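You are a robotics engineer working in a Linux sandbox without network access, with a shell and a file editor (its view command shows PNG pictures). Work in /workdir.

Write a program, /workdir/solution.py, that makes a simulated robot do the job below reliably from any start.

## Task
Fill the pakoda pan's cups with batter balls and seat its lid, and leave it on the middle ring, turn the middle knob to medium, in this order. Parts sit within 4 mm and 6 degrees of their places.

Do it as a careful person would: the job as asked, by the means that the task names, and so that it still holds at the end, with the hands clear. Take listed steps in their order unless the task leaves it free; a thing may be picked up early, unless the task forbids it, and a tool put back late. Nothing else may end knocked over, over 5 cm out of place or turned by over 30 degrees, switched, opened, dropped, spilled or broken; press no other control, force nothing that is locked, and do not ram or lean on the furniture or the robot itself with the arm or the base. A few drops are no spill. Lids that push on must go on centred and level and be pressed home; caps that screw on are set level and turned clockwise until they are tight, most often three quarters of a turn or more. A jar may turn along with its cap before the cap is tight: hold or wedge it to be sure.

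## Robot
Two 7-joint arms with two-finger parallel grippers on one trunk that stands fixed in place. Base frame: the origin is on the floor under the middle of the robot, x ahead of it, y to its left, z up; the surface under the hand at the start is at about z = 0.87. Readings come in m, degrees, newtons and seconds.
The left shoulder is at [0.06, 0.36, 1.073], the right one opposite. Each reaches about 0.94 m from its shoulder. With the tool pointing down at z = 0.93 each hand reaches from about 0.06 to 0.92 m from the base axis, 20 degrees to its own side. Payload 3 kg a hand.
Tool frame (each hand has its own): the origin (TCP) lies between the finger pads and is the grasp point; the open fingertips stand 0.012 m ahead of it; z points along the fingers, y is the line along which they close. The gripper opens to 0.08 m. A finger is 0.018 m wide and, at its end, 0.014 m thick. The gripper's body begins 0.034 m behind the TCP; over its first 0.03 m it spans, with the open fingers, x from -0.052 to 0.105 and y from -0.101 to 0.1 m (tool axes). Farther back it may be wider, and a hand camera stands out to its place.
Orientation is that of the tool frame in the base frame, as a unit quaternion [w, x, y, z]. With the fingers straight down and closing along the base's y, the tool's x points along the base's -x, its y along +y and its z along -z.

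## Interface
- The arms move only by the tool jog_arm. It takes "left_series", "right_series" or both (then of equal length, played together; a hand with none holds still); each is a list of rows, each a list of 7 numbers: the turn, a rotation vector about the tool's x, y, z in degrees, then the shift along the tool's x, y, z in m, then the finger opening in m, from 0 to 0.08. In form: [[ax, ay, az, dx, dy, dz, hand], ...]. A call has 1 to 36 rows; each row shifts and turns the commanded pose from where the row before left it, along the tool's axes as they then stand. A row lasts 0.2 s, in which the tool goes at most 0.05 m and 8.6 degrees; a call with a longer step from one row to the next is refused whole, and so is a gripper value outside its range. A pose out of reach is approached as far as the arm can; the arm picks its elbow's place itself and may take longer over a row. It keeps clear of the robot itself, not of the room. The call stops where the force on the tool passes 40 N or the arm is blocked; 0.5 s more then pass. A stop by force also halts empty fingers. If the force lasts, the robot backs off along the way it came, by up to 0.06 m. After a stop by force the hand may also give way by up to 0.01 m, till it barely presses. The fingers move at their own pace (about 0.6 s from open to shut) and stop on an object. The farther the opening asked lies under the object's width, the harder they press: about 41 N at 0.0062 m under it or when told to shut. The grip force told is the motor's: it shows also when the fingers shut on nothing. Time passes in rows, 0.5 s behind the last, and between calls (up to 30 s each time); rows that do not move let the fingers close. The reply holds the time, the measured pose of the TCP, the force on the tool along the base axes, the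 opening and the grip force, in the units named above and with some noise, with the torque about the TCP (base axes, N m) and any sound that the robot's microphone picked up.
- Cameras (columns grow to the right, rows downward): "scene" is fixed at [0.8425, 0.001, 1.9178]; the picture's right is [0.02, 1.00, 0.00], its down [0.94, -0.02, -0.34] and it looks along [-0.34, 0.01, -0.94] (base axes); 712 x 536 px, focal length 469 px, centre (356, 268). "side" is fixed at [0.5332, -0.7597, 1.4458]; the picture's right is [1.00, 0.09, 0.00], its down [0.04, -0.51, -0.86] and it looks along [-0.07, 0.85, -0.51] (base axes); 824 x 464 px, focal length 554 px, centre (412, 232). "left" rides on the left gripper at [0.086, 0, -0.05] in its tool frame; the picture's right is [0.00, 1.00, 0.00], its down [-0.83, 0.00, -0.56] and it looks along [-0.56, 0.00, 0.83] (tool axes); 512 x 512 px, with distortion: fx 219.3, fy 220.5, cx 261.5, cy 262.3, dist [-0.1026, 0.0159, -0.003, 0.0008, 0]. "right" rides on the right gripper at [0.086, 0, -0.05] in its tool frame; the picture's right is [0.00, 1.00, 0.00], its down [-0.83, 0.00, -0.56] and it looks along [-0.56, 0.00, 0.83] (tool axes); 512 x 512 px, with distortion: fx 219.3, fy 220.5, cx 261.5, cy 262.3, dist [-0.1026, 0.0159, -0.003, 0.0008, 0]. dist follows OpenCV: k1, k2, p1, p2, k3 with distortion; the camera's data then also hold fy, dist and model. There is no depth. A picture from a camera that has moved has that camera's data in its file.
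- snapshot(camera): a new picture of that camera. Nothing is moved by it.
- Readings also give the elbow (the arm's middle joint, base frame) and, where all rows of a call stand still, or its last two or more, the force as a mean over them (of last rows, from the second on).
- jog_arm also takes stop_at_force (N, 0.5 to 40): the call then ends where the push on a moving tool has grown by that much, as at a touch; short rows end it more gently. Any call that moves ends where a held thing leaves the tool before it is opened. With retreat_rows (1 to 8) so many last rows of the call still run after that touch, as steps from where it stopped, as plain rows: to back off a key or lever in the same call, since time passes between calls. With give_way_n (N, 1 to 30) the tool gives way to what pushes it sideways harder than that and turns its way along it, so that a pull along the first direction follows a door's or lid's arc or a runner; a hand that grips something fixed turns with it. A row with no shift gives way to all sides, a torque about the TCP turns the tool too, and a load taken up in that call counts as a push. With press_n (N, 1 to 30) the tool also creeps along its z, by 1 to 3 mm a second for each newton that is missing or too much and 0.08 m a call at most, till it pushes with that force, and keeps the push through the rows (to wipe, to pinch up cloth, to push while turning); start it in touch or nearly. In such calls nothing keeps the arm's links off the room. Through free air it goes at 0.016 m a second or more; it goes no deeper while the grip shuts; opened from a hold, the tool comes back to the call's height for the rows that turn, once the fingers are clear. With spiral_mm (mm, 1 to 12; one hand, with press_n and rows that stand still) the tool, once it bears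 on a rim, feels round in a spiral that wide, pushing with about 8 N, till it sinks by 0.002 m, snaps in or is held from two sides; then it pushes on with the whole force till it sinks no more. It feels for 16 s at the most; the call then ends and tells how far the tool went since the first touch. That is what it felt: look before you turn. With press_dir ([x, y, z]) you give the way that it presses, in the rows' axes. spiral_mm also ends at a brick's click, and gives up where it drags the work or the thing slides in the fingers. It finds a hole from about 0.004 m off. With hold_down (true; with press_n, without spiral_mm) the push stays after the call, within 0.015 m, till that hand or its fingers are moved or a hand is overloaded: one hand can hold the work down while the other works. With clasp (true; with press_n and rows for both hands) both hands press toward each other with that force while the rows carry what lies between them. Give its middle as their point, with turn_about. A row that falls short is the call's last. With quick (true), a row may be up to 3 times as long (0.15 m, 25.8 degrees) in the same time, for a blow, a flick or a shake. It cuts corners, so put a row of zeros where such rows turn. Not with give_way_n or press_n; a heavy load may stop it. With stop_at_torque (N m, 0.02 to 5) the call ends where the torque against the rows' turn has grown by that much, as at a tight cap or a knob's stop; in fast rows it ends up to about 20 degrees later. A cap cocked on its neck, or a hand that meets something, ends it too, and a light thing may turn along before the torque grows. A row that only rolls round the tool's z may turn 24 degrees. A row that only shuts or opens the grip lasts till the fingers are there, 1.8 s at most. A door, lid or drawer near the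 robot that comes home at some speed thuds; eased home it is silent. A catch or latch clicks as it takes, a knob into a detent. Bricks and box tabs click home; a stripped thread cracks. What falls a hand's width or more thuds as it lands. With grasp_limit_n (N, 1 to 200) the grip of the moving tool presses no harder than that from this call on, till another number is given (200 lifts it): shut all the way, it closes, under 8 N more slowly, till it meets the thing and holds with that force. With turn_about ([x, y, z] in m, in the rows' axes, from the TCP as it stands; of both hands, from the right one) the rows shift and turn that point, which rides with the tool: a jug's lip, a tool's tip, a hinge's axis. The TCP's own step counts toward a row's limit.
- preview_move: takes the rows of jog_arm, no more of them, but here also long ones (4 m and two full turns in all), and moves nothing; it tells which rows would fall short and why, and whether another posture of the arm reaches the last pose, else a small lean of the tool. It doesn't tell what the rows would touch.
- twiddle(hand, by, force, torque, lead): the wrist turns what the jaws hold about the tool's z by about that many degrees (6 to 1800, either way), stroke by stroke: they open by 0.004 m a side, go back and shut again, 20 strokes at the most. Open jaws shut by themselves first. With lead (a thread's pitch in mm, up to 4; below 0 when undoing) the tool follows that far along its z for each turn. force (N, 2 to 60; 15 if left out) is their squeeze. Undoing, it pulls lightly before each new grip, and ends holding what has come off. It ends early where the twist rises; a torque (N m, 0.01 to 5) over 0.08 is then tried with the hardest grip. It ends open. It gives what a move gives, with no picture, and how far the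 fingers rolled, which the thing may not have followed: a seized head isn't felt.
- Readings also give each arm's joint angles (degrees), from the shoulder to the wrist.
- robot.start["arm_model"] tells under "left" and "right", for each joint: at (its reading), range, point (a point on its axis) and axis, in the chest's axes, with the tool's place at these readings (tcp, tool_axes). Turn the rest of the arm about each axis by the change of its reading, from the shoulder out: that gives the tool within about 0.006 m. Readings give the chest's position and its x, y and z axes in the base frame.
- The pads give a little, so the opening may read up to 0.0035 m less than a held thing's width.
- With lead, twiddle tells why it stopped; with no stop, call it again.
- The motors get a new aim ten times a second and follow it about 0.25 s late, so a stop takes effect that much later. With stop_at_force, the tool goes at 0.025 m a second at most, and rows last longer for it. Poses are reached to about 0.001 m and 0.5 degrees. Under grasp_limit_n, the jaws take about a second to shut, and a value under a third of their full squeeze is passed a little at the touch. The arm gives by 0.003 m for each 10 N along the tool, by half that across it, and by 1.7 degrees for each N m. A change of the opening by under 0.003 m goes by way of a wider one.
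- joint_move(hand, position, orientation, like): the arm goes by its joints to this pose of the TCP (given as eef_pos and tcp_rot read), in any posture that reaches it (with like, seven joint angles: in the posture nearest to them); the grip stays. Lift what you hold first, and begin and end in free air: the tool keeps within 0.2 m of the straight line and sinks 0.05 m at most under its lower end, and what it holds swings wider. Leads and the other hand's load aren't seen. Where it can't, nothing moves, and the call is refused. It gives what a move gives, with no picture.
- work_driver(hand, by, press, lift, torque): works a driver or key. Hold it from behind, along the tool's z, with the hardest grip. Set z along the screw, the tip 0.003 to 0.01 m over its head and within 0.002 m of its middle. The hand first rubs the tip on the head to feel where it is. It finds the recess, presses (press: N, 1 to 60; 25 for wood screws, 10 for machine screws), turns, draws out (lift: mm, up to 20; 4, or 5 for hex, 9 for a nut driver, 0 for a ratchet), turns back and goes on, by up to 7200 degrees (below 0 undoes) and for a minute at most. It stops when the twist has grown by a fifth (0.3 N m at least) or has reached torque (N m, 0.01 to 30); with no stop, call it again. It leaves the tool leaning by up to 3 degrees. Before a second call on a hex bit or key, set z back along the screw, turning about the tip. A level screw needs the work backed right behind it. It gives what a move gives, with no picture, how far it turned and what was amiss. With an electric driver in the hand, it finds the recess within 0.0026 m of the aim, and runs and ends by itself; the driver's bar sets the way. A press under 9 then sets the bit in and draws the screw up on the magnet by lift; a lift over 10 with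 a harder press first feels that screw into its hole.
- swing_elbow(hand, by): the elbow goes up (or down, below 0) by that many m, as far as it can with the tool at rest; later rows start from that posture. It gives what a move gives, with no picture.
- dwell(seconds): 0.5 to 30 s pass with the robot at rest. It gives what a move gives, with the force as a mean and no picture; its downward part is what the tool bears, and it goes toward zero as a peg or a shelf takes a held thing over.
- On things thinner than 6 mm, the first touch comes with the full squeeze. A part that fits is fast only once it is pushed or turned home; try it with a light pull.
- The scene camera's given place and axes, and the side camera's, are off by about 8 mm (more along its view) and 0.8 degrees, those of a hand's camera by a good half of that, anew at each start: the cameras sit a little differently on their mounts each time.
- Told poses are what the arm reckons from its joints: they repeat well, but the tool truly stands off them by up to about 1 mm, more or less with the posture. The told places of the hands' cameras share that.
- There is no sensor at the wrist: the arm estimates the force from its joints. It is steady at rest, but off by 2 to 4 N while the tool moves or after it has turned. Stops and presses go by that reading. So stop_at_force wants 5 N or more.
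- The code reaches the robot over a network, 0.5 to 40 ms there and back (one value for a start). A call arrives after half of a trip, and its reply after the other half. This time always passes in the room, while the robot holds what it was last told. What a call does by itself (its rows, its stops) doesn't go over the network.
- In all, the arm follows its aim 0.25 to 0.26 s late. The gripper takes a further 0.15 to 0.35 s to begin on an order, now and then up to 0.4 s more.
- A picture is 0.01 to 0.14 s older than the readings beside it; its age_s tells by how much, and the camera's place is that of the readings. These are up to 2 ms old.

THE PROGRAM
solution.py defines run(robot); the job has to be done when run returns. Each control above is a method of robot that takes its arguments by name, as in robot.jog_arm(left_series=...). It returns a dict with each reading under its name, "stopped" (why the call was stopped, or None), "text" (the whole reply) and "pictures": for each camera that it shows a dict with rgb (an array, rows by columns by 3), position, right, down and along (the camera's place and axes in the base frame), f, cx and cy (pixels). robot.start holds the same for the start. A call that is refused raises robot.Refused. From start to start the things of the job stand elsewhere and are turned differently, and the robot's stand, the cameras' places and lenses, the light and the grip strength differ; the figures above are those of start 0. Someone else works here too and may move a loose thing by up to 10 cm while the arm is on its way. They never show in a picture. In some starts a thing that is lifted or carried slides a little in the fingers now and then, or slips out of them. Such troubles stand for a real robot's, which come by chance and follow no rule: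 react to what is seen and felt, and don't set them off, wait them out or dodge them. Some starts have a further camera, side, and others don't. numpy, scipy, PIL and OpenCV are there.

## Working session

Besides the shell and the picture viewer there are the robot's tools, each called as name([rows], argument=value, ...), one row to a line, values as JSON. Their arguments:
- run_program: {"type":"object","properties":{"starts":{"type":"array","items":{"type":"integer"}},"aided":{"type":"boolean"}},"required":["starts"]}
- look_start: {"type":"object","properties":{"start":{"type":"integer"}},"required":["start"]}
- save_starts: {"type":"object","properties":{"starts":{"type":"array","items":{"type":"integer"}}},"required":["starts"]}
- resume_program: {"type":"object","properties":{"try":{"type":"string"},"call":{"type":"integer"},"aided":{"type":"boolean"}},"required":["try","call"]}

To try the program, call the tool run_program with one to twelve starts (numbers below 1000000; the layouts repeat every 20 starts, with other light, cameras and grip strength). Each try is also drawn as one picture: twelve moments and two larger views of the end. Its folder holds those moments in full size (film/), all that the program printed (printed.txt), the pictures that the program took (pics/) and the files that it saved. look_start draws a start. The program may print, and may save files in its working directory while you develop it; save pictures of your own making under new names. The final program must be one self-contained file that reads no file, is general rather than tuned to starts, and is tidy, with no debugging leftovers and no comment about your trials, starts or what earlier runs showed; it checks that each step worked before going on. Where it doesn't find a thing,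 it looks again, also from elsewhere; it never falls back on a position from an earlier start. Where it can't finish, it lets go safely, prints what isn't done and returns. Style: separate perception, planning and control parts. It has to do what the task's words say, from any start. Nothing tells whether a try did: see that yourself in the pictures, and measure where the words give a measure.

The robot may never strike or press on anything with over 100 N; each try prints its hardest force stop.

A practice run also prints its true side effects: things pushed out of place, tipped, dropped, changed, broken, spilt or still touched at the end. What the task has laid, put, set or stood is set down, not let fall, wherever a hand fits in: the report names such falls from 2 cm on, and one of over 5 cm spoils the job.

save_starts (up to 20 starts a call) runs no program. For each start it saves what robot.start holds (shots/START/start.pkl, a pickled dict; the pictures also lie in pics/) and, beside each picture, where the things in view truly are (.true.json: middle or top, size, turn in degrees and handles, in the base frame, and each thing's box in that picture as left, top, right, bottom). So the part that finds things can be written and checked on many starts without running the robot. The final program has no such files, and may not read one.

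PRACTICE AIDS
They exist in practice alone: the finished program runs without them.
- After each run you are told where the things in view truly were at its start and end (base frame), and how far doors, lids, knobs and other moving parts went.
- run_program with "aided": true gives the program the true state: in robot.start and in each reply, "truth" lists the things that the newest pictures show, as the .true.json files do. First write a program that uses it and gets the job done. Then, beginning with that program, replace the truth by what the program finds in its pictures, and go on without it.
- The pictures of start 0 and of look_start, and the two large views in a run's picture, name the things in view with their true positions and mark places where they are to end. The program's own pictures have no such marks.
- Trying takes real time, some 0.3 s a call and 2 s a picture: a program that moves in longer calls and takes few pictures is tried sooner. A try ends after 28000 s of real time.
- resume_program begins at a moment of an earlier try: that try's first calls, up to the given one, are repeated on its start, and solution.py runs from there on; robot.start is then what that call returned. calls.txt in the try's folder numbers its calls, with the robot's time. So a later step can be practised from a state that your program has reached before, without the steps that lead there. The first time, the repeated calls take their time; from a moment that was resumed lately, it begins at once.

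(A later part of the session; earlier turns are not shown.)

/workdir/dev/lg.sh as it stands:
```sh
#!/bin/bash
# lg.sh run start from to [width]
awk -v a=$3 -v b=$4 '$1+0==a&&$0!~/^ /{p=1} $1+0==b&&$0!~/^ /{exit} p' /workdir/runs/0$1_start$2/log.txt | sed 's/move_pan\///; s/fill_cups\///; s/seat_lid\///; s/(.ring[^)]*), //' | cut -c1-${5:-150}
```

run_program(starts=[1,7,11,19,9,16,12,5,4,0], aided=true)

```text
start 1: the program ran to its end; ended at 391 s after 192 calls; force stops 0; side effects: none; picture: runs/018_start1/film.png
truly, at the start (base frame, m): middle ring top [0.894, 0.054, 0.916], turned -90.0 degrees; pakoda pan middle [0.461, 0.067, 0.888], turned -90.0 degrees; batter ball middle [0.426, -0.119, 0.888], turned -90.0 degrees; batter ball middle [0.352, -0.331, 0.884], turned -125.0 degrees; batter ball middle [0.53, -0.272, 0.888], turned 5.0 degrees; batter ball middle [0.411, -0.257, 0.888], turned -88.0 degrees; batter ball middle [0.456, -0.34, 0.884], turned 28.0 degrees; batter ball middle [0.552, -0.127, 0.888], turned 130.0 degrees; batter ball middle [0.464, -0.198, 0.888], turned -74.0 degrees; glass lid middle [0.459, 0.322, 0.904], turned -90.0 degrees; middle knob middle [0.638, -0.156, 0.904], turned to 0.0 degrees (shut 0.0, open 160.0); pakoda middle [0.748, 0.248, 0.933], turned 43.0 degrees; pakoda middle [0.738, 0.294, 0.933], turned 82.0 degrees; frying pan middle [0.754, 0.224, 0.948], turned -114.0 degrees; pakoda middle [0.784, 0.276, 0.932], turned 129.0 degrees; front right knob middle [0.638, -0.312, 0.904], turned to 0.0 degrees (shut 0.0, open 160.0)
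truly, at the end (base frame, m): middle ring top [0.894, 0.054, 0.916], turned -90.0 degrees; pakoda pan middle [0.893, 0.056, 0.93], turned -114.0 degrees; batter ball middle [0.893, 0.056, 0.935], turned -104.0 degrees; batter ball middle [0.926, 0.009, 0.935], turned 118.0 degrees; batter ball middle [0.837, 0.049, 0.935], turned -79.0 degrees; batter ball middle [0.86, 0.104, 0.935], turned 155.0 degrees; batter ball middle [0.873, 0.001, 0.935], turned 24.0 degrees; batter ball middle [0.953, 0.061, 0.935], turned 42.0 degrees; batter ball middle [0.915, 0.106, 0.935], turned -27.0 degrees; glass lid middle [0.893, 0.055, 0.967], turned -113.0 degrees; middle knob middle [0.638, -0.156, 0.904], turned to 128.9 degrees (shut 0.0, open 160.0); paper towel middle [0.465, -0.57, 0.87], its own corners [[0.358, -0.489, 0.871], [0.384, -0.677, 0.87], [0.572, -0.651, 0.87], [0.546, -0.463, 0.87]], 100% lying open; front right knob middle [0.638, -0.312, 0.904], turned to 0.0 degrees (shut 0.0, open 160.0)
truly, parts that move: middle knob turns from 0 (shut) to 160 (open) degrees: 0 at the start, 0 to 128.9 on the way, 128.9 at the end; front right knob turns from 0 (shut) to 160 (open) degrees: 0 at the start, 0 to 0 on the way, 0 at the end; front left knob turns from 0 (shut) to 160 (open) degrees: 160 at the start, 160 to 160 on the way, 160 at the end; back left knob turns from 0 (shut) to 160 (open) degrees: 0 at the start, 0 to 0 on the way, 0 at the end; back right knob turns from 0 (shut) to 160 (open) degrees: 0 at the start, 0 to 0 on the way, 0 at the end; top pan drawer slides from 0 (shut) to 475 (open) mm: 0 at the start, 0 to 0 on the way, 0 at the end
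calls 192 pictures 55 t 391.4
  !! 126 fill_cups/reseat_ball/place_ball/carry {'stopped': 'stopped in row 3 (right hand): the held thing left the tool; the comm
  !! 132 fill_cups/reseat_ball/place_ball/carry {'stopped': 'stopped in row 3 (right hand): the held thing left the tool; the comm

start 7: the program ran to its end; ended at 403 s after 203 calls; force stops 0; side effects: none; picture: runs/018_start7/film.png
truly, at the start (base frame, m): middle ring top [0.844, -0.046, 0.916], turned -90.0 degrees; pakoda pan middle [0.414, -0.003, 0.888], turned -89.0 degrees; batter ball middle [0.381, -0.188, 0.888], turned -89.0 degrees; batter ball middle [0.505, -0.166, 0.888], turned 157.0 degrees; batter ball middle [0.327, -0.426, 0.884], turned -171.0 degrees; batter ball middle [0.324, -0.194, 0.888], turned -14.0 degrees; batter ball middle [0.515, -0.274, 0.888], turned 43.0 degrees; batter ball middle [0.374, -0.347, 0.888], turned 135.0 degrees; batter ball middle [0.461, -0.432, 0.884], turned -113.0 degrees; glass lid middle [0.409, 0.252, 0.904], turned -89.0 degrees; middle knob middle [0.588, -0.256, 0.904], turned to 0.0 degrees (shut 0.0, open 160.0); front right knob middle [0.588, -0.412, 0.904], turned to 0.0 degrees (shut 0.0, open 160.0); back right knob middle [0.588, -0.334, 0.904], turned to 0.0 degrees (shut 0.0, open 160.0); pakoda middle [0.698, 0.148, 0.933], turned 43.0 degrees; frying pan middle [0.704, 0.124, 0.948], turned -114.0 degrees; pakoda middle [0.688, 0.194, 0.933], turned 82.0 degrees
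truly, at the end (base frame, m): middle ring top [0.844, -0.046, 0.916], turned -90.0 degrees; pakoda pan middle [0.844, -0.042, 0.93], turned -89.0 degrees; batter ball middle [0.844, -0.04, 0.935], turned -78.0 degrees; batter ball middle [0.891, -0.012, 0.935], turned -170.0 degrees; batter ball middle [0.895, -0.066, 0.935], turned 130.0 degrees; batter ball middle [0.844, 0.014, 0.935], turned 78.0 degrees; batter ball middle [0.795, -0.015, 0.935], turned 16.0 degrees; batter ball middle [0.8, -0.07, 0.935], turned 78.0 degrees; batter ball middle [0.845, -0.1, 0.935], turned -42.0 degrees; glass lid middle [0.843, -0.041, 0.967], turned -89.0 degrees; middle knob middle [0.588, -0.256, 0.904], turned to 130.3 degrees (shut 0.0, open 160.0); front right knob middle [0.588, -0.412, 0.904], turned to 0.0 degrees (shut 0.0, open 160.0); paper towel middle [0.415, -0.67, 0.87], its own corners [[0.308, -0.589, 0.871], [0.334, -0.777, 0.87], [0.522, -0.751, 0.87], [0.496, -0.563, 0.87]], 100% lying open; back right knob middle [0.588, -0.334, 0.904], turned to 0.0 degrees (shut 0.0, open 160.0); batter bowl middle [0.68, 0.655, 0.911], turned -90.0 degrees; large steel plate middle [0.69, -0.65, 0.882], turned -90.0 degrees
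truly, parts that move: middle knob turns from 0 (shut) to 160 (open) degrees: 0 at the start, 0 to 130.3 on the way, 130.3 at the end; front right knob turns from 0 (shut) to 160 (open) degrees: 0 at the start, 0 to 0 on the way, 0 at the end; back right knob turns from 0 (shut) to 160 (open) degrees: 0 at the start, 0 to 0 on the way, 0 at the end; front left knob turns from 0 (shut) to 160 (open) degrees: 160 at the start, 160 to 160 on the way, 160 at the end; back left knob turns from 0 (shut) to 160 (open) degrees: 0 at the start, 0 to 0 on the way, 0 at the end; top pan drawer slides from 0 (shut) to 475 (open) mm: 0 at the start, 0 to 0 on the way, 0 at the end
calls 203 pictures 55 t 403.3
  !! 161 move_pan/centre_pan/find_pan_on_hob/travel {'right hand out of reach, approached as far as the arm can': 'row 10 (row 10:
  !! 169 move_pan/centre_pan/find_pan_on_hob/travel {'right hand out of reach, approached as far as the arm can': 'row 11 (row 11:
  !! 173 set_knob/find_knob/travel {'right hand out of reach, approached as far as the arm can': 'row 4 (row 4: joint 1 at its end
  !! 184 check_pan/centre_pan/find_pan_on_hob/travel {'right hand out of reach, approached as far as the arm can': 'row 8 (row 8:

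start 11: the program ran to its end; ended at 397 s after 198 calls; force stops 0; side effects: none; picture: runs/018_start11/film.png
truly, at the start (base frame, m): middle ring top [0.794, 0.054, 0.916], turned -90.0 degrees; pakoda pan middle [0.343, 0.08, 0.888], turned -91.0 degrees; batter ball middle [0.305, -0.105, 0.888], turned -91.0 degrees; batter ball middle [0.411, -0.116, 0.888], turned 85.0 degrees; batter ball middle [0.255, -0.185, 0.888], turned 4.0 degrees; batter ball middle [0.258, -0.33, 0.884], turned -14.0 degrees; batter ball middle [0.457, -0.339, 0.884], turned -7.0 degrees; batter ball middle [0.371, -0.209, 0.888], turned -36.0 degrees; batter ball middle [0.327, -0.327, 0.884], turned -167.0 degrees; glass lid middle [0.347, 0.335, 0.904], turned -91.0 degrees; middle knob middle [0.538, -0.156, 0.904], turned to 0.0 degrees (shut 0.0, open 160.0); front right knob middle [0.538, -0.312, 0.904], turned to 0.0 degrees (shut 0.0, open 160.0); back right knob middle [0.538, -0.234, 0.904], turned to 0.0 degrees (shut 0.0, open 160.0); small burner cap middle [0.683, -0.208, 0.906], turned -90.0 degrees; small burner crown middle [0.683, -0.208, 0.895], turned -90.0 degrees; front left knob middle [0.538, 0.0, 0.904], turned to 160.0 degrees (shut 0.0, open 160.0)
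truly, at the end (base frame, m): middle ring top [0.794, 0.054, 0.916], turned -90.0 degrees; pakoda pan middle [0.794, 0.056, 0.93], turned -90.0 degrees; batter ball middle [0.793, 0.057, 0.935], turned -84.0 degrees; batter ball middle [0.844, 0.086, 0.935], turned 94.0 degrees; batter ball middle [0.796, 0.114, 0.935], turned 92.0 degrees; batter ball middle [0.797, 0.004, 0.935], turned 102.0 degrees; batter ball middle [0.839, 0.027, 0.935], turned -82.0 degrees; batter ball middle [0.744, 0.084, 0.935], turned -83.0 degrees; batter ball middle [0.744, 0.031, 0.935], turned 161.0 degrees; glass lid middle [0.795, 0.055, 0.967], turned -90.0 degrees; middle knob middle [0.538, -0.156, 0.904], turned to 129.7 degrees (shut 0.0, open 160.0); paper towel middle [0.365, -0.57, 0.87], its own corners [[0.258, -0.489, 0.871], [0.284, -0.677, 0.87], [0.472, -0.651, 0.87], [0.446, -0.463, 0.87]], 100% lying open; front right knob middle [0.538, -0.312, 0.904], turned to 0.0 degrees (shut 0.0, open 160.0); large steel plate middle [0.64, -0.55, 0.882], turned -90.0 degrees; pakoda middle [0.662, 0.336, 0.932], turned -27.0 degrees; pakoda middle [0.638, 0.294, 0.933], turned 82.0 degrees
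truly, parts that move: middle knob turns from 0 (shut) to 160 (open) degrees: 0 at the start, 0 to 129.7 on the way, 129.7 at the end; front right knob turns from 0 (shut) to 160 (open) degrees: 0 at the start, 0 to 0 on the way, 0 at the end; back right knob turns from 0 (shut) to 160 (open) degrees: 0 at the start, 0 to 0 on the way, 0 at the end; front left knob turns from 0 (shut) to 160 (open) degrees: 160 at the start, 160 to 160 on the way, 160 at the end; back left knob turns from 0 (shut) to 160 (open) degrees: 0 at the start, 0 to 0 on the way, 0 at the end
calls 198 pictures 56 t 397.5
  !! 97 fill_cups/bring_balls/place_ball/carry {'stopped': 'self-made (right hand): the held thing left the tool'}
  !! 139 fill_cups/bring_balls/pick_ball/take_ball/feel {'stopped': "stopped in row 15 (right hand): the force on the tool changed

start 19: the program ran to its end; ended at 388 s after 189 calls; force stops 0; side effects: none; picture: runs/018_start19/film.png
truly, at the start (base frame, m): middle ring top [0.894, 0.104, 0.916], turned -90.0 degrees; pakoda pan middle [0.458, 0.121, 0.888], turned -91.0 degrees; batter ball middle [0.419, -0.063, 0.888], turned -91.0 degrees; batter ball middle [0.391, -0.13, 0.888], turned 19.0 degrees; batter ball middle [0.376, -0.29, 0.884], turned -34.0 degrees; batter ball middle [0.507, -0.2, 0.888], turned 81.0 degrees; batter ball middle [0.467, -0.125, 0.888], turned -71.0 degrees; batter ball middle [0.377, -0.196, 0.888], turned -130.0 degrees; batter ball middle [0.464, -0.283, 0.884], turned -180.0 degrees; glass lid middle [0.463, 0.376, 0.904], turned -91.0 degrees; middle knob middle [0.638, -0.106, 0.904], turned to 0.0 degrees (shut 0.0, open 160.0); pakoda middle [0.748, 0.298, 0.933], turned 43.0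 degrees; pakoda middle [0.738, 0.344, 0.933], turned 82.0 degrees; frying pan middle [0.754, 0.274, 0.948], turned -114.0 degrees; pakoda middle [0.784, 0.326, 0.932], turned 129.0 degrees; front right knob middle [0.638, -0.262, 0.904], turned to 0.0 degrees (shut 0.0, open 160.0)
truly, at the end (base frame, m): middle ring top [0.894, 0.104, 0.916], turned -90.0 degrees; pakoda pan middle [0.894, 0.104, 0.93], turned -118.0 degrees; batter ball middle [0.892, 0.106, 0.935], turned -128.0 degrees; batter ball middle [0.921, 0.155, 0.935], turned 55.0 degrees; batter ball middle [0.922, 0.059, 0.935], turned -154.0 degrees; batter ball middle [0.863, 0.154, 0.935], turned -38.0 degrees; batter ball middle [0.949, 0.108, 0.935], turned -90.0 degrees; batter ball middle [0.836, 0.104, 0.935], turned -157.0 degrees; batter ball middle [0.867, 0.055, 0.935], turned 172.0 degrees; glass lid middle [0.893, 0.105, 0.967], turned -118.0 degrees; middle knob middle [0.638, -0.106, 0.904], turned to 129.6 degrees (shut 0.0, open 160.0); paper towel middle [0.465, -0.52, 0.87], its own corners [[0.358, -0.439, 0.871], [0.384, -0.627, 0.87], [0.572, -0.601, 0.87], [0.546, -0.413, 0.87]], 100% lying open; front right knob middle [0.638, -0.262, 0.904], turned to 0.0 degrees (shut 0.0, open 160.0)
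truly, parts that move: middle knob turns from 0 (shut) to 160 (open) degrees: 0 at the start, 0 to 129.6 on the way, 129.6 at the end; front right knob turns from 0 (shut) to 160 (open) degrees: 0 at the start, 0 to 0 on the way, 0 at the end; front left knob turns from 0 (shut) to 160 (open) degrees: 160 at the start, 160 to 160 on the way, 160 at the end; back left knob turns from 0 (shut) to 160 (open) degrees: 0 at the start, 0 to 0 on the way, 0 at the end; back right knob turns from 0 (shut) to 160 (open) degrees: 0 at the start, 0 to 0 on the way, 0 at the end; top pan drawer slides from 0 (shut) to 475 (open) mm: 0 at the start, 0 to 0 on the way, 0 at the end
calls 189 pictures 56 t 387.9
  !! 69 fill_cups/bring_balls/place_ball {'stopped': 'self-made (right hand): the held thing left the tool'}

start 9: the program ran to its end; ended at 380 s after 193 calls; force stops 0; side effects: knob br was changed; picture: runs/018_start9/film.png
truly, at the start (base frame, m): middle ring top [0.794, 0.004, 0.916], turned -90.0 degrees; pakoda pan middle [0.356, 0.014, 0.888], turned -89.0 degrees; batter ball middle [0.325, -0.172, 0.888], turned -89.0 degrees; batter ball middle [0.444, -0.169, 0.888], turned 138.0 degrees; batter ball middle [0.292, -0.238, 0.888], turned 17.0 degrees; batter ball middle [0.354, -0.281, 0.888], turned -170.0 degrees; batter ball middle [0.289, -0.388, 0.884], turned -105.0 degrees; batter ball middle [0.402, -0.366, 0.884], turned -10.0 degrees; batter ball middle [0.455, -0.299, 0.888], turned -23.0 degrees; glass lid middle [0.351, 0.269, 0.904], turned -89.0 degrees; middle knob middle [0.538, -0.206, 0.904], turned to 0.0 degrees (shut 0.0, open 160.0); front right knob middle [0.538, -0.362, 0.904], turned to 0.0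 degrees (shut 0.0, open 160.0); back right knob middle [0.538, -0.284, 0.904], turned to 0.0 degrees (shut 0.0, open 160.0); small burner cap middle [0.683, -0.258, 0.906], turned -90.0 degrees; back left knob middle [0.538, -0.128, 0.904], turned to 0.0 degrees (shut 0.0, open 160.0); small burner crown middle [0.683, -0.258, 0.895], turned -90.0 degrees
truly, at the end (base frame, m): middle ring top [0.794, 0.004, 0.916], turned -90.0 degrees; pakoda pan middle [0.792, 0.004, 0.93], turned -91.0 degrees; batter ball middle [0.744, 0.033, 0.935], turned -131.0 degrees; batter ball middle [0.841, 0.032, 0.935], turned 162.0 degrees; batter ball middle [0.795, 0.003, 0.935], turned 26.0 degrees; batter ball middle [0.792, 0.06, 0.935], turned -101.0 degrees; batter ball middle [0.842, -0.024, 0.935], turned 95.0 degrees; batter ball middle [0.791, -0.054, 0.935], turned -9.0 degrees; batter ball middle [0.744, -0.026, 0.935], turned 9.0 degrees; glass lid middle [0.792, 0.003, 0.967], turned -91.0 degrees; middle knob middle [0.538, -0.206, 0.904], turned to 129.4 degrees (shut 0.0, open 160.0); front right knob middle [0.538, -0.362, 0.904], turned to 0.0 degrees (shut 0.0, open 160.0); paper towel middle [0.365, -0.62, 0.87], its own corners [[0.258, -0.539, 0.871], [0.284, -0.727, 0.87], [0.472, -0.701, 0.87], [0.446, -0.513, 0.87]], 100% lying open; back right knob middle [0.538, -0.284, 0.904], turned to 25.0 degrees (shut 0.0, open 160.0); large steel plate middle [0.64, -0.6, 0.882], turned -90.0 degrees; batter bowl middle [0.63, 0.705, 0.911], turned -90.0 degrees
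truly, parts that move: middle knob turns from 0 (shut) to 160 (open) degrees: 0 at the start, 0 to 129.4 on the way, 129.4 at the end; front right knob turns from 0 (shut) to 160 (open) degrees: 0 at the start, 0 to 0 on the way, 0 at the end; back right knob turns from 0 (shut) to 160 (open) degrees: 0 at the start, 0 to 25 on the way, 25 at the end; back left knob turns from 0 (shut) to 160 (open) degrees: 0 at the start, 0 to 0 on the way, 0 at the end; front left knob turns from 0 (shut) to 160 (open) degrees: 160 at the start, 160 to 160 on the way, 160 at the end
calls 193 pictures 55 t 379.6
  !! 154 move_pan/carry_pan/lead_pan {'stopped': 'self-made (right hand): the held thing left the tool'}
  !! 158 move_pan/carry_pan/regain_handle/feel {'stopped': "stopped in row 10 (right hand): the force on the tool changed by as mu

start 16: the program ran to its end; ended at 366 s after 183 calls; force stops 0; side effects: none; picture: runs/018_start16/film.png
truly, at the start (base frame, m): middle ring top [0.794, 0.104, 0.916], turned -90.0 degrees; pakoda pan middle [0.364, 0.159, 0.888], turned -91.0 degrees; batter ball middle [0.326, -0.025, 0.888], turned -91.0 degrees; batter ball middle [0.391, -0.085, 0.888], turned 128.0 degrees; batter ball middle [0.277, -0.077, 0.888], turned 107.0 degrees; batter ball middle [0.457, -0.091, 0.888], turned 62.0 degrees; batter ball middle [0.449, -0.284, 0.884], turned -60.0 degrees; batter ball middle [0.3, -0.159, 0.888], turned 168.0 degrees; batter ball middle [0.362, -0.144, 0.888], turned 105.0 degrees; glass lid middle [0.366, 0.414, 0.904], turned -91.0 degrees; middle knob middle [0.538, -0.106, 0.904], turned to 0.0 degrees (shut 0.0, open 160.0); frying pan middle [0.654, 0.274, 0.948], turned -114.0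 degrees; pakoda middle [0.648, 0.298, 0.933], turned 43.0 degrees; pakoda middle [0.684, 0.326, 0.932], turned 129.0 degrees; pakoda middle [0.734, 0.31, 0.932], turned -42.0 degrees; pakoda middle [0.638, 0.344, 0.933], turned 82.0 degrees
truly, at the end (base frame, m): middle ring top [0.794, 0.104, 0.916], turned -90.0 degrees; pakoda pan middle [0.793, 0.103, 0.93], turned -90.0 degrees; batter ball middle [0.791, 0.104, 0.935], turned -81.0 degrees; batter ball middle [0.843, 0.135, 0.935], turned 138.0 degrees; batter ball middle [0.794, 0.161, 0.935], turned -164.0 degrees; batter ball middle [0.747, 0.131, 0.935], turned 31.0 degrees; batter ball middle [0.84, 0.076, 0.935], turned -111.0 degrees; batter ball middle [0.792, 0.049, 0.935], turned -158.0 degrees; batter ball middle [0.745, 0.077, 0.935], turned 114.0 degrees; glass lid middle [0.793, 0.105, 0.967], turned -90.0 degrees; middle knob middle [0.538, -0.106, 0.904], turned to 130.3 degrees (shut 0.0, open 160.0); paper towel middle [0.365, -0.52, 0.87], its own corners [[0.258, -0.439, 0.871], [0.284, -0.627, 0.87], [0.472, -0.601, 0.87], [0.446, -0.413, 0.87]], 100% lying open; large steel plate middle [0.64, -0.5, 0.882], turned -90.0 degrees; front right knob middle [0.538, -0.262, 0.904], turned to 0.0 degrees (shut 0.0, open 160.0); pakoda middle [0.662, 0.386, 0.932], turned -27.0 degrees; pakoda middle [0.638, 0.344, 0.933], turned 82.0 degrees
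truly, parts that move: middle knob turns from 0 (shut) to 160 (open) degrees: 0 at the start, 0 to 130.3 on the way, 130.3 at the end; front left knob turns from 0 (shut) to 160 (open) degrees: 160 at the start, 159.5 to 160 on the way, 159.5 at the end; back left knob turns from 0 (shut) to 160 (open) degrees: 0 at the start, 0 to 0.1 on the way, 0 at the end; front right knob turns from 0 (shut) to 160 (open) degrees: 0 at the start, 0 to 0 on the way, 0 at the end; back right knob turns from 0 (shut) to 160 (open) degrees: 0 at the start, 0 to 0 on the way, 0 at the end
calls 183 pictures 50 t 366.0
  !! 144 move_pan/carry_pan/lead_pan {'stopped': 'self-made (left hand): the held thing left the tool'}
  !! 148 move_pan/carry_pan/regain_handle/feel {'stopped': "stopped in row 11 (left hand): the force on the tool changed by as muc

start 12: the program ran to its end; ended at 394 s after 195 calls; force stops 0; side effects: none; picture: runs/018_start12/film.png
truly, at the start (base frame, m): middle ring top [0.894, 0.054, 0.916], turned -90.0 degrees; pakoda pan middle [0.449, 0.058, 0.888], turned -90.0 degrees; batter ball middle [0.414, -0.127, 0.888], turned -90.0 degrees; batter ball middle [0.477, -0.104, 0.888], turned 85.0 degrees; batter ball middle [0.539, -0.334, 0.884], turned 91.0 degrees; batter ball middle [0.362, -0.242, 0.888], turned 106.0 degrees; batter ball middle [0.477, -0.335, 0.884], turned -69.0 degrees; batter ball middle [0.415, -0.257, 0.888], turned 175.0 degrees; batter ball middle [0.534, -0.262, 0.888], turned 148.0 degrees; glass lid middle [0.448, 0.313, 0.904], turned -90.0 degrees; middle knob middle [0.638, -0.156, 0.904], turned to 0.0 degrees (shut 0.0, open 160.0); pakoda middle [0.748, 0.248, 0.933], turned 43.0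 degrees; pakoda middle [0.738, 0.294, 0.933], turned 82.0 degrees; frying pan middle [0.754, 0.224, 0.948], turned -114.0 degrees; front right knob middle [0.638, -0.312, 0.904], turned to 0.0 degrees (shut 0.0, open 160.0); back right knob middle [0.638, -0.234, 0.904], turned to 0.0 degrees (shut 0.0, open 160.0)
truly, at the end (base frame, m): middle ring top [0.894, 0.054, 0.916], turned -90.0 degrees; pakoda pan middle [0.894, 0.055, 0.93], turned -114.0 degrees; batter ball middle [0.949, 0.06, 0.935], turned -146.0 degrees; batter ball middle [0.894, 0.053, 0.935], turned 125.0 degrees; batter ball middle [0.925, 0.005, 0.935], turned -56.0 degrees; batter ball middle [0.917, 0.105, 0.935], turned 173.0 degrees; batter ball middle [0.867, 0.001, 0.935], turned -92.0 degrees; batter ball middle [0.864, 0.099, 0.935], turned 74.0 degrees; batter ball middle [0.839, 0.047, 0.935], turned 129.0 degrees; glass lid middle [0.893, 0.053, 0.967], turned -114.0 degrees; middle knob middle [0.638, -0.156, 0.904], turned to 130.5 degrees (shut 0.0, open 160.0); paper towel middle [0.465, -0.57, 0.87], its own corners [[0.358, -0.489, 0.871], [0.384, -0.677, 0.87], [0.572, -0.651, 0.87], [0.546, -0.463, 0.87]], 100% lying open; front right knob middle [0.638, -0.312, 0.904], turned to 0.0 degrees (shut 0.0, open 160.0)
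truly, parts that move: middle knob turns from 0 (shut) to 160 (open) degrees: 0 at the start, 0 to 130.5 on the way, 130.5 at the end; front right knob turns from 0 (shut) to 160 (open) degrees: 0 at the start, 0 to 0 on the way, 0 at the end; back right knob turns from 0 (shut) to 160 (open) degrees: 0 at the start, 0 to 0 on the way, 0 at the end; front left knob turns from 0 (shut) to 160 (open) degrees: 160 at the start, 160 to 160 on the way, 160 at the end; back left knob turns from 0 (shut) to 160 (open) degrees: 0 at the start, 0 to 0 on the way, 0 at the end
calls 195 pictures 54 t 393.8
  !! 49 fill_cups/bring_balls/place_ball/carry {'stopped': 'stopped in row 9 (right hand): the held thing left the tool; the comma
  !! 156 move_pan/carry_pan/lead_pan {'stopped': 'self-made (right hand): the held thing left the tool'}
  !! 160 move_pan/carry_pan/regain_handle/feel {'stopped': "stopped in row 17 (right hand): the force on the tool changed by as mu

start 5: the program ran to its end; ended at 393 s after 192 calls; force stops 0; side effects: none; picture: runs/018_start5/film.png
truly, at the start (base frame, m): middle ring top [0.844, 0.004, 0.916], turned -90.0 degrees; pakoda pan middle [0.406, 0.013, 0.888], turned -91.0 degrees; batter ball middle [0.365, -0.171, 0.888], turned -91.0 degrees; batter ball middle [0.489, -0.16, 0.888], turned 168.0 degrees; batter ball middle [0.47, -0.388, 0.884], turned 164.0 degrees; batter ball middle [0.4, -0.237, 0.888], turned 68.0 degrees; batter ball middle [0.317, -0.391, 0.884], turned -3.0 degrees; batter ball middle [0.489, -0.316, 0.888], turned -144.0 degrees; batter ball middle [0.411, -0.378, 0.884], turned 116.0 degrees; glass lid middle [0.412, 0.268, 0.904], turned -91.0 degrees; middle knob middle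 [0.588, -0.206, 0.904], turned to 0.0 degrees (shut 0.0, open 160.0); pakoda middle [0.698, 0.198, 0.933], turned 43.0 degrees; frying pan middle [0.704, 0.174, 0.948], turned -114.0 degrees; pakoda middle [0.688, 0.244, 0.933], turned 82.0 degrees; pakoda middle [0.734, 0.226, 0.932], turned 129.0 degrees; front left knob middle [0.588, -0.05, 0.904], turned to 160.0 degrees (shut 0.0, open 160.0)
truly, at the end (base frame, m): middle ring top [0.848, 0.015, 0.916], turned -90.0 degrees; pakoda pan middle [0.847, 0.016, 0.93], turned -94.0 degrees; batter ball middle [0.845, 0.016, 0.935], turned -91.0 degrees; batter ball middle [0.898, 0.042, 0.935], turned -166.0 degrees; batter ball middle [0.842, -0.039, 0.935], turned 174.0 degrees; batter ball middle [0.852, 0.075, 0.935], turned 135.0 degrees; batter ball middle [0.892, -0.015, 0.935], turned -123.0 degrees; batter ball middle [0.799, 0.052, 0.935], turned 163.0 degrees; batter ball middle [0.796, -0.008, 0.935], turned 30.0 degrees; glass lid middle [0.846, 0.016, 0.967], turned -95.0 degrees; middle knob middle [0.588, -0.206, 0.904], turned to 128.6 degrees (shut 0.0, open 160.0); paper towel middle [0.415, -0.62, 0.87], its own corners [[0.308, -0.539, 0.871], [0.334, -0.727, 0.87], [0.522, -0.701, 0.87], [0.496, -0.513, 0.87]], 100% lying open; front right knob middle [0.588, -0.362, 0.904], turned to 0.0 degrees (shut 0.0, open 160.0); back right knob middle [0.588, -0.284, 0.904], turned to 0.0 degrees (shut 0.0, open 160.0); large steel plate middle [0.69, -0.6, 0.882], turned -90.0 degrees; batter bowl middle [0.68, 0.705, 0.911], turned -90.0 degrees
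truly, parts that move: middle knob turns from 0 (shut) to 160 (open) degrees: 0 at the start, 0 to 128.6 on the way, 128.6 at the end; front left knob turns from 0 (shut) to 160 (open) degrees: 160 at the start, 160 to 160 on the way, 160 at the end; front right knob turns from 0 (shut) to 160 (open) degrees: 0 at the start, 0 to 0 on the way, 0 at the end; back left knob turns from 0 (shut) to 160 (open) degrees: 0 at the start, 0 to 0 on the way, 0 at the end; back right knob turns from 0 (shut) to 160 (open) degrees: 0 at the start, 0 to 0 on the way, 0 at the end
calls 192 pictures 51 t 393.3
  !! 145 move_pan/carry_pan/lead_pan {'stopped': 'self-made (left hand): the held thing left the tool'}
  !! 149 move_pan/carry_pan/regain_handle/feel {'stopped': "stopped in row 12 (left hand): the force on the tool changed by as muc

start 4: the program ran to its end; ended at 381 s after 189 calls; force stops 0; side effects: none; picture: runs/018_start4/film.png
truly, at the start (base frame, m): middle ring top [0.894, 0.054, 0.916], turned -90.0 degrees; pakoda pan middle [0.451, 0.056, 0.888], turned -90.0 degrees; batter ball middle [0.414, -0.129, 0.888], turned -90.0 degrees; batter ball middle [0.486, -0.13, 0.888], turned -37.0 degrees; batter ball middle [0.381, -0.326, 0.884], turned -6.0 degrees; batter ball middle [0.363, -0.137, 0.888], turned 2.0 degrees; batter ball middle [0.381, -0.192, 0.888], turned -97.0 degrees; batter ball middle [0.465, -0.327, 0.884], turned -8.0 degrees; batter ball middle [0.553, -0.336, 0.884], turned 128.0 degrees; glass lid middle [0.453, 0.311, 0.904], turned -90.0 degrees; middle knob middle [0.638, -0.156, 0.904], turned to 0.0 degrees (shut 0.0, open 160.0); pakoda middle [0.748, 0.248, 0.933], turned 43.0 degrees; pakoda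 middle [0.738, 0.294, 0.933], turned 82.0 degrees; frying pan middle [0.754, 0.224, 0.948], turned -114.0 degrees; pakoda middle [0.784, 0.276, 0.932], turned 129.0 degrees; pakoda middle [0.762, 0.336, 0.932], turned -27.0 degrees
truly, at the end (base frame, m): middle ring top [0.894, 0.054, 0.916], turned -90.0 degrees; pakoda pan middle [0.895, 0.053, 0.93], turned -114.0 degrees; batter ball middle [0.892, 0.052, 0.935], turned -105.0 degrees; batter ball middle [0.949, 0.056, 0.935], turned -26.0 degrees; batter ball middle [0.871, 0.0, 0.935], turned -31.0 degrees; batter ball middle [0.917, 0.104, 0.935], turned 79.0 degrees; batter ball middle [0.86, 0.099, 0.935], turned -171.0 degrees; batter ball middle [0.837, 0.047, 0.935], turned -93.0 degrees; batter ball middle [0.928, 0.006, 0.935], turned 13.0 degrees; glass lid middle [0.895, 0.054, 0.967], turned -115.0 degrees; middle knob middle [0.638, -0.156, 0.904], turned to 130.6 degrees (shut 0.0, open 160.0); paper towel middle [0.465, -0.57, 0.87], its own corners [[0.358, -0.489, 0.871], [0.384, -0.677, 0.87], [0.572, -0.651, 0.87], [0.546, -0.463, 0.87]], 100% lying open; front right knob middle [0.638, -0.312, 0.904], turned to 0.0 degrees (shut 0.0, open 160.0)
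truly, parts that move: middle knob turns from 0 (shut) to 160 (open) degrees: 0 at the start, 0 to 130.6 on the way, 130.6 at the end; front right knob turns from 0 (shut) to 160 (open) degrees: 0 at the start, 0 to 0 on the way, 0 at the end; front left knob turns from 0 (shut) to 160 (open) degrees: 160 at the start, 160 to 160 on the way, 160 at the end; back left knob turns from 0 (shut) to 160 (open) degrees: 0 at the start, 0 to 0 on the way, 0 at the end; back right knob turns from 0 (shut) to 160 (open) degrees: 0 at the start, 0 to 0 on the way, 0 at the end
calls 189 pictures 56 t 381.3
  !! 130 seat_lid/put_lid/carry {'stopped': 'self-made (left hand): the held thing left the tool'}

start 0: the program ran to its end; ended at 387 s after 185 calls; force stops 0; side effects: none; picture: runs/018_start0/film.png
truly, at the start (base frame, m): middle ring top [0.844, 0.104, 0.916], turned -90.0 degrees; pakoda pan middle [0.389, 0.096, 0.888], turned -177.0 degrees; batter ball middle [0.358, -0.072, 0.888], turned -90.0 degrees; batter ball middle [0.303, -0.066, 0.888], turned -137.0 degrees; batter ball middle [0.354, -0.13, 0.888], turned -110.0 degrees; batter ball middle [0.307, -0.196, 0.888], turned -98.0 degrees; batter ball middle [0.466, -0.23, 0.888], turned 107.0 degrees; batter ball middle [0.4, -0.188, 0.888], turned -70.0 degrees; batter ball middle [0.316, -0.288, 0.884], turned 111.0 degrees; glass lid middle [0.381, 0.337, 0.904], turned -153.0 degrees; middle knob middle [0.588, -0.106, 0.904], turned to 0.0 degrees (shut 0.0, open 160.0); pakoda middle [0.698, 0.298, 0.933], turned 43.0 degrees; frying pan middle [0.704, 0.274, 0.948], turned -114.0 degrees; pakoda middle [0.688, 0.344, 0.933], turned 82.0 degrees; pakoda middle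 [0.734, 0.326, 0.932], turned 129.0 degrees; pakoda middle [0.712, 0.386, 0.932], turned -27.0 degrees
truly, at the end (base frame, m): middle ring top [0.844, 0.104, 0.916], turned -90.0 degrees; pakoda pan middle [0.842, 0.104, 0.93], turned -99.0 degrees; batter ball middle [0.842, 0.102, 0.935], turned -49.0 degrees; batter ball middle [0.896, 0.123, 0.935], turned 62.0 degrees; batter ball middle [0.851, 0.157, 0.935], turned -40.0 degrees; batter ball middle [0.792, 0.085, 0.935], turned 102.0 degrees; batter ball middle [0.833, 0.049, 0.935], turned 98.0 degrees; batter ball middle [0.8, 0.138, 0.935], turned 48.0 degrees; batter ball middle [0.885, 0.069, 0.935], turned 176.0 degrees; glass lid middle [0.842, 0.104, 0.967], turned -75.0 degrees; middle knob middle [0.588, -0.106, 0.904], turned to 130.2 degrees (shut 0.0, open 160.0); paper towel middle [0.415, -0.52, 0.87], its own corners [[0.308, -0.439, 0.871], [0.334, -0.627, 0.87], [0.522, -0.601, 0.87], [0.496, -0.413, 0.87]], 100% lying open; front right knob middle [0.588, -0.262, 0.904], turned to 0.0 degrees (shut 0.0, open 160.0); pakoda middle [0.712, 0.386, 0.932], turned -27.0 degrees; large steel plate middle [0.69, -0.5, 0.882], turned -90.0 degrees; pakoda middle [0.688, 0.344, 0.933], turned 82.0 degrees
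truly, parts that move: middle knob turns from 0 (shut) to 160 (open) degrees: 0 at the start, 0 to 130.2 on the way, 130.2 at the end; front left knob turns from 0 (shut) to 160 (open) degrees: 160 at the start, 160 to 160 on the way, 160 at the end; back left knob turns from 0 (shut) to 160 (open) degrees: 0 at the start, 0 to 0 on the way, 0 at the end; back right knob turns from 0 (shut) to 160 (open) degrees: 0 at the start, 0 to 0 on the way, 0 at the end; front right knob turns from 0 (shut) to 160 (open) degrees: 0 at the start, 0 to 0 on the way, 0 at the end
calls 185 pictures 51 t 387.1
```

```bash
cd /workdir && dev/lg.sh 18 7 144 174 210 | grep -v "^    refine LID_BAND\|lid_is_seated" | cut -c1-230; dev/lg.sh 18 7 184 203 200 | grep -v "^    refine LID_BAND\|lid_is_seated"
```

```text
144 267.5 find_frying_pan/travel left 13 [0.6904, 0.1566, 1.229] F [0.4, -0.5, 1.4] w 0.0598 0.0
145 PIC 43 find_frying_pan
    refine FRYING_PAN [0.7358 0.1988 0.9154] 0.0 [0.89] 
    find_frying_pan Place(foot=array([0.7358, 0.1988, 0.9154]), yaw=np.float64(-112.5), tilt=(0.0, 0.0))
146 271.0 park/travel left 14 [0.4208, 0.5002, 1.201] F [-0.2, -1.0, 0.7] w 0.0598 0.0
147 275.0 find_ring/travel right 17 [0.7435, -0.0444, 1.1454] F [-3.4, 0.1, -1.1] w 0.0412 0.0
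148 PIC 44 find_ring
    refine BURNER [ 0.8443 -0.0465  0.9154] 0.0 [0.87] err [ 0.3 -0.5 -0.6] yaw -90.0 tilt None
    plan_carry Carry(holds=(Hold(hand='left', lean=-10, tilt=13), Hold(hand='right', lean=20, tilt=5)), landing=Place(foot=array([ 0.8343, -0.0365,  0.9154]), yaw=5, tilt=(0.0, 0.0)))
149 278.1 find_pan/travel right 11 [0.4596, 0.013, 1.0222] F [-1.5, 1.4, -3.4] w 0.0412 0.1
150 PIC 45 find_pan
    refine COVERED_PAN [ 0.4145 -0.0025  0.8734] 0.8 [0.83] err [ 0.5  0.5 -0.6] yaw -89.0 tilt 0
    plan_route [array([ 0.4145, -0.0025,  0.8854]), array([ 0.4265, -0.2165,  0.9554]), array([ 0.6943, -0.2165,  0.9554]), array([ 0.8343, -0.0365,  0.9504]), array([ 0.8343, -0.0365,  0.9254])]
151 282.6 carry_pan/take_handles/travel right 17 [0.4094, -0.1198, 0.97] F [-3.9, -0.3, -2.8] w 0.064 0.0
152 286.9 carry_pan/take_handles/travel left 18 [0.3956, 0.1041, 0.9705] F [-0.5, -0.7, 0.7] w 0.0638 0.0
153 291.0 carry_pan/take_handles/feel left 18 [0.4124, 0.1042, 0.898] F [-0.7, 0.9, 1.4] w 0.0638 0.1
153 291.0 carry_pan/take_handles/feel right 18 [0.4151, -0.1189, 0.8956] F [-0.4, 1.4, -0.2] w 0.064 0.0
       [(' pan', [0.414, -0.003, 0.888], -89.0, 0), (' lid', [0.413, -0.001, 0.925], -89.0, 0)]
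154 292.6 carry_pan/take_handles/grip left 1 [0.4122, 0.1044, 0.8977] F [-0.7, 0.8, 0.0] w 0.0534 35.7
154 292.6 carry_pan/take_handles/grip right 1 [0.4152, -0.1189, 0.8957] F [0.6, 0.0, 0.3] w 0.0528 36.0
       [(' pan', [0.414, -0.003, 0.888], -89.0, 0), (' lid', [0.414, -0.001, 0.925], -90.0, 0)]
155 300.4 carry_pan/lead_pan left 36 [0.5801, -0.1111, 0.9785] F [-0.5, 3.6, -3.6] w 0.0534 35.7
155 300.4 carry_pan/lead_pan right 36 [0.5998, -0.3338, 0.9771] F [-1.5, -2.9, -5.4] w 0.0528 36.1
       [(' pan', [0.59, -0.218, 0.969], -85.0, 0), (' lid', [0.59, -0.216, 1.006], -85.0, 0)]
156 307.7 carry_pan/lead_pan left 34 [0.825, 0.0692, 0.9484] F [-1.0, 1.8, -2.2] w 0.0534 35.9
156 307.7 carry_pan/lead_pan right 34 [0.8446, -0.1541, 0.9466] F [-0.7, -2.1, -9.1] w 0.0526 35.6
       [(' pan', [0.835, -0.037, 0.939], -85.0, 1), (' lid', [0.834, -0.036, 0.975], -85.0, 1)]
157 309.8 carry_pan/lead_pan left 8 [0.8244, 0.0691, 0.9407] F [1.2, 2.7, 0.7] w 0.0534 36.1
157 309.8 carry_pan/lead_pan right 8 [0.8447, -0.1539, 0.9385] F [-1.2, -3.4, -1.5] w 0.0526 35.6
       [(' pan', [0.835, -0.037, 0.931], -85.0, 0), (' lid', [0.834, -0.036, 0.967], -85.0, 0)]
158 310.9 carry_pan/leave_handles/grip left 1 [0.8239, 0.0678, 0.9389] F [-1.1, -0.3, 1.0] w 0.0644 0.1
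158 310.9 carry_pan/leave_handles/grip right 1 [0.845, -0.1529, 0.9377] F [-1.8, 0.6, 0.5] w 0.0636 0.2
       [(' pan', [0.835, -0.037, 0.93], -85.0, 0), (' lid', [0.834, -0.035, 0.967], -85.0, 0)]
159 312.6 carry_pan/leave_handles left 6 [0.8161, 0.0674, 0.9733] F [-0.4, 1.7, -0.4] w 0.0644 0.1
159 312.6 carry_pan/leave_handles right 6 [0.842, -0.1532, 0.9721] F [-1.5, 0.9, -0.4] w 0.0636 0.0
       [(' pan', [0.835, -0.037, 0.93], -85.0, 0), (' lid', [0.834, -0.035, 0.967], -85.0, 0)]
160 317.0 park/travel left 19 [0.4222, 0.5022, 1.1999] F [1.9, -0.8, -0.1] w 0.0644 0.1
161 319.6 centre_pan/find_pan_on_hob/travel right 15 [0.765, -0.07, 1.1174] F [2.2, 1.0, -0.3] w 0.0636 0.1
  !! 161 centre_pan/find_pan_on_hob/travel {'right hand out of reach, approached as far as the arm can': 'row 10 (row 10: joint 1 at its end (1 is at the shoulder); short by 0.007 m and 3.0 degrees)'}
162 PIC 46 centre_pan/find_pan_on_hob
    refine COVERED_PAN [ 0.8355 -0.0365  0.9154] 5.1 [0.74] err [ 0.5  0.5 -0.6] yaw -85.0 tilt 0
    support_shift [-0.001  0.005  0.   ]
    plan_slide (Hold(hand='right', lean=20, tilt=5), Place(foot=array([ 0.8451, -0.0413,  0.9154]), yaw=np.float64(0.13930826431003407), tilt=(0.0, 0.0)))
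163 323.4 centre_pan/take_handles/travel right 12 [0.8392, -0.1536, 1.0125] F [-1.1, 2.4, 0.1] w 0.0636 0.0
164 327.6 centre_pan/take_handles/feel right 18 [0.8458, -0.1525, 0.9376] F [1.2, -1.4, 1.7] w 0.0636 0.1
       [(' pan', [0.835, -0.037, 0.93], -85.0, 0), (' lid', [0.834, -0.035, 0.967], -85.0, 0)]
165 329.2 centre_pan/take_handles/grip right 1 [0.8457, -0.1528, 0.9377] F [2.8, -0.8, 0.6] w 0.0528 35.4
       [(' pan', [0.835, -0.037, 0.93], -85.0, 0), (' lid', [0.835, -0.035, 0.967], -85.0, 0)]
166 330.7 centre_pan right 5 [0.8439, -0.1573, 0.9381] F [-0.5, -2.2, 0.8] w 0.0528 36.0
       [(' pan', [0.843, -0.041, 0.93], -89.0, 0), (' lid', [0.843, -0.039, 0.967], -90.0, 0)]
167 331.8 centre_pan/leave_handles/grip right 1 [0.845, -0.1576, 0.938] F [0.5, -1.8, -1.9] w 0.0636 0.0
       [(' pan', [0.843, -0.041, 0.93], -89.0, 0), (' lid', [0.843, -0.039, 0.967], -89.0, 0)]
168 333.5 centre_pan/leave_handles right 6 [0.8423, -0.1577, 0.9727] F [-0.3, -0.9, -0.9] w 0.0636 0.0
       [(' pan', [0.843, -0.041, 0.93], -89.0, 0), (' lid', [0.843, -0.039, 0.967], -89.0, 0)]
169 336.2 centre_pan/find_pan_on_hob/travel right 15 [0.7622, -0.0678, 1.1238] F [1.9, -2.6, 0.1] w 0.0636 0.0
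  !! 169 centre_pan/find_pan_on_hob/travel {'right hand out of reach, approached as far as the arm can': 'row 11 (row 11: joint 1 at its end (1 is at the shoulder); short by 0.015 m and 5.0 degrees)'}
170 PIC 47 centre_pan/find_pan_on_hob
    refine COVERED_PAN [ 0.844  -0.0409  0.9154] 0.7 [0.75] err [ 1.   0.1 -0.6] yaw -89.0 tilt 0
    support_shift [0.    0.004 0.   ]
171 340.4 set_knob/find_knob/travel right 12 [0.6404, -0.2021, 1.128] F [3.6, -0.7, -1.2] w 0.0476 0.0
172 PIC 48 set_knob/find_knob
    refine KNOB_ROW [ 0.5885 -0.2558  0.8904] -0.3 [0.74] err [ 0.5  0.2 -0.6] yaw 0.0 tilt None
173 341.9 set_knob/find_knob/travel right 7 [0.6373, -0.1154, 1.1507] F [5.9, -0.8, -1.7] w 0.0476 0.0
  !! 173 set_knob/find_knob/travel {'right hand out of reach, approached as far as the arm can': 'row 4 (row 4: joint 1 at its end (1 is at the shoulder); short by 0.033 m and 0.0 degrees)'}
184 364.4 check_pan/centre_pan/find_pan_on_hob/travel right 11 [0.7366, -0.0621, 1.1365] F [-5.8, 0.9, -2.2] w 0.0478 0.1
  !! 184 check_pan/centre_pan/find_pan_on_hob/travel {'right hand out of reach, approached as far as the arm can': 'row 8 (row 8: joint 1 at its end (1 is at the shoulder); short by 0.022 m and 3.0 de
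185 PIC 52 check_pan/centre_pan/find_pan_on_hob
    refine COVERED_PAN [ 0.8442 -0.0431  0.9154] 0.5 [0.71] err [ 1.2 -2.1 -0.6] yaw -89.0 tilt 0
    support_shift [ 0.001 -0.001  0.   ]
    plan_slide (Hold(hand='right', lean=20, tilt=5), Place(foot=array([ 0.8458, -0.0475,  0.9154]), yaw=np.float64(0.47564601453365896), tilt=(0.0, 0.0)))
186 368.6 check_pan/centre_pan/take_handles/travel right 14 [0.8373, -0.16, 1.0115] F [-7.5, 0.6, -3.1] w 0.064 0.0
187 372.5 check_pan/centre_pan/take_handles/feel right 17 [0.8451, -0.1602, 0.9379] F [1.2, -0.9, -0.1] w 0.064 0.0
       [(' pan', [0.843, -0.041, 0.93], -89.0, 0), (' lid', [0.843, -0.039, 0.967], -89.0, 0)]
188 374.1 check_pan/centre_pan/take_handles/grip right 1 [0.8451, -0.1602, 0.9379] F [1.2, -1.4, 0.3] w 0.0528 36.7
       [(' pan', [0.843, -0.041, 0.93], -89.0, 0), (' lid', [0.843, -0.039, 0.967], -89.0, 0)]
189 375.6 check_pan/centre_pan right 5 [0.846, -0.1633, 0.9379] F [-0.5, 2.4, 0.3] w 0.0528 36.3
       [(' pan', [0.844, -0.044, 0.93], -89.0, 0), (' lid', [0.844, -0.043, 0.967], -89.0, 0)]
190 376.7 check_pan/centre_pan/leave_handles/grip right 1 [0.8463, -0.1646, 0.9379] F [-0.3, -0.8, 0.8] w 0.0638 0.0
       [(' pan', [0.844, -0.045, 0.93], -89.0, 0), (' lid', [0.843, -0.043, 0.967], -89.0, 0)]
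191 378.4 check_pan/centre_pan/leave_handles right 6 [0.8436, -0.1643, 0.9725] F [0.3, 1.1, 0.6] w 0.0638 0.1
       [(' pan', [0.844, -0.045, 0.93], -89.0, 0), (' lid', [0.843, -0.043, 0.967], -89.0, 0)]
192 381.1 check_pan/centre_pan/find_pan_on_hob/travel right 15 [0.7625, -0.0684, 1.1231] F [2.4, 1.4, 1.6] w 0.0638 0.0
  !! 192 check_pan/centre_pan/find_pan_on_hob/travel {'right hand out of reach, approached as far as the arm can': 'row 11 (row 11: joint 1 at its end (1 is at the shoulder); short by 0.019 m and 6.0 
193 PIC 53 check_pan/centre_pan/find_pan_on_hob
    refine COVERED_PAN [ 0.8445 -0.0446  0.9154] 1.4 [0.73] err [ 0.5  0.4 -0.6] yaw -89.0 tilt 0
    support_shift [0.    0.004 0.   ]
    plan_slide (Hold(hand='right', lean=20, tilt=5), Place(foot=array([ 0.8442, -0.0425,  0.9154]), yaw=np.float64(1.3649418452754127), tilt=(0.0, 0.0)))
194 384.7 check_pan/centre_pan/take_handles/travel right 12 [0.8403, -0.1624, 1.0128] F [-0.8, 0.1, -0.6] w 0.0638 0.1
195 388.8 check_pan/centre_pan/take_handles/feel right 18 [0.8468, -0.1616, 0.9376] F [1.9, 1.2, 2.0] w 0.0638 0.1
       [(' pan', [0.844, -0.045, 0.93], -89.0, 0), (' lid', [0.843, -0.043, 0.967], -89.0, 0)]
196 390.4 check_pan/centre_pan/take_handles/grip right 1 [0.8468, -0.1616, 0.9377] F [1.8, 1.7, 2.5] w 0.0528 35.7
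       [(' pan', [0.844, -0.045, 0.93], -89.0, 0), (' lid', [0.844, -0.043, 0.967], -89.0, 0)]
197 391.7 check_pan/centre_pan right 4 [0.8461, -0.1599, 0.9376] F [2.2, -3.0, 2.3] w 0.0528 36.1
       [(' pan', [0.844, -0.043, 0.93], -89.0, 0), (' lid', [0.843, -0.041, 0.967], -89.0, 0)]
198 392.8 check_pan/centre_pan/leave_handles/grip right 1 [0.8463, -0.159, 0.9376] F [1.8, 0.3, 1.9] w 0.0638 0.1
       [(' pan', [0.844, -0.042, 0.93], -89.0, 0), (' lid', [0.843, -0.041, 0.967], -89.0, 0)]
199 394.5 check_pan/centre_pan/leave_handles right 6 [0.843, -0.1585, 0.973] F [-0.4, 1.0, 1.5] w 0.0638 0.1
       [(' pan', [0.844, -0.042, 0.93], -89.0, 0), (' lid', [0.843, -0.041, 0.967], -89.0, 0)]
200 397.2 check_pan/centre_pan/find_pan_on_hob/travel right 15 [0.7617, -0.0679, 1.1235] F [2.2, 0.8, -0.1] w 0.0638 0.1
  !! 200 check_pan/centre_pan/find_pan_on_hob/travel {'right hand out of reach, approached as far as the arm can': 'row 11 (row 11: joint 1 at its end (1 is at the shoulder); short by 0.015 m and 5.0 
201 PIC 54 check_pan/centre_pan/find_pan_on_hob
    refine COVERED_PAN [ 0.8446 -0.0417  0.9154] 1.3 [0.75] err [ 0.6  0.3 -0.6] yaw -89.0 tilt 0
    support_shift [0.    0.005 0.   ]
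202 399.4 withdraw/park/travel left 5 [0.4196, 0.5004, 1.2] F [0.8, 0.4, -0.4] w 0.0644 0.0
```

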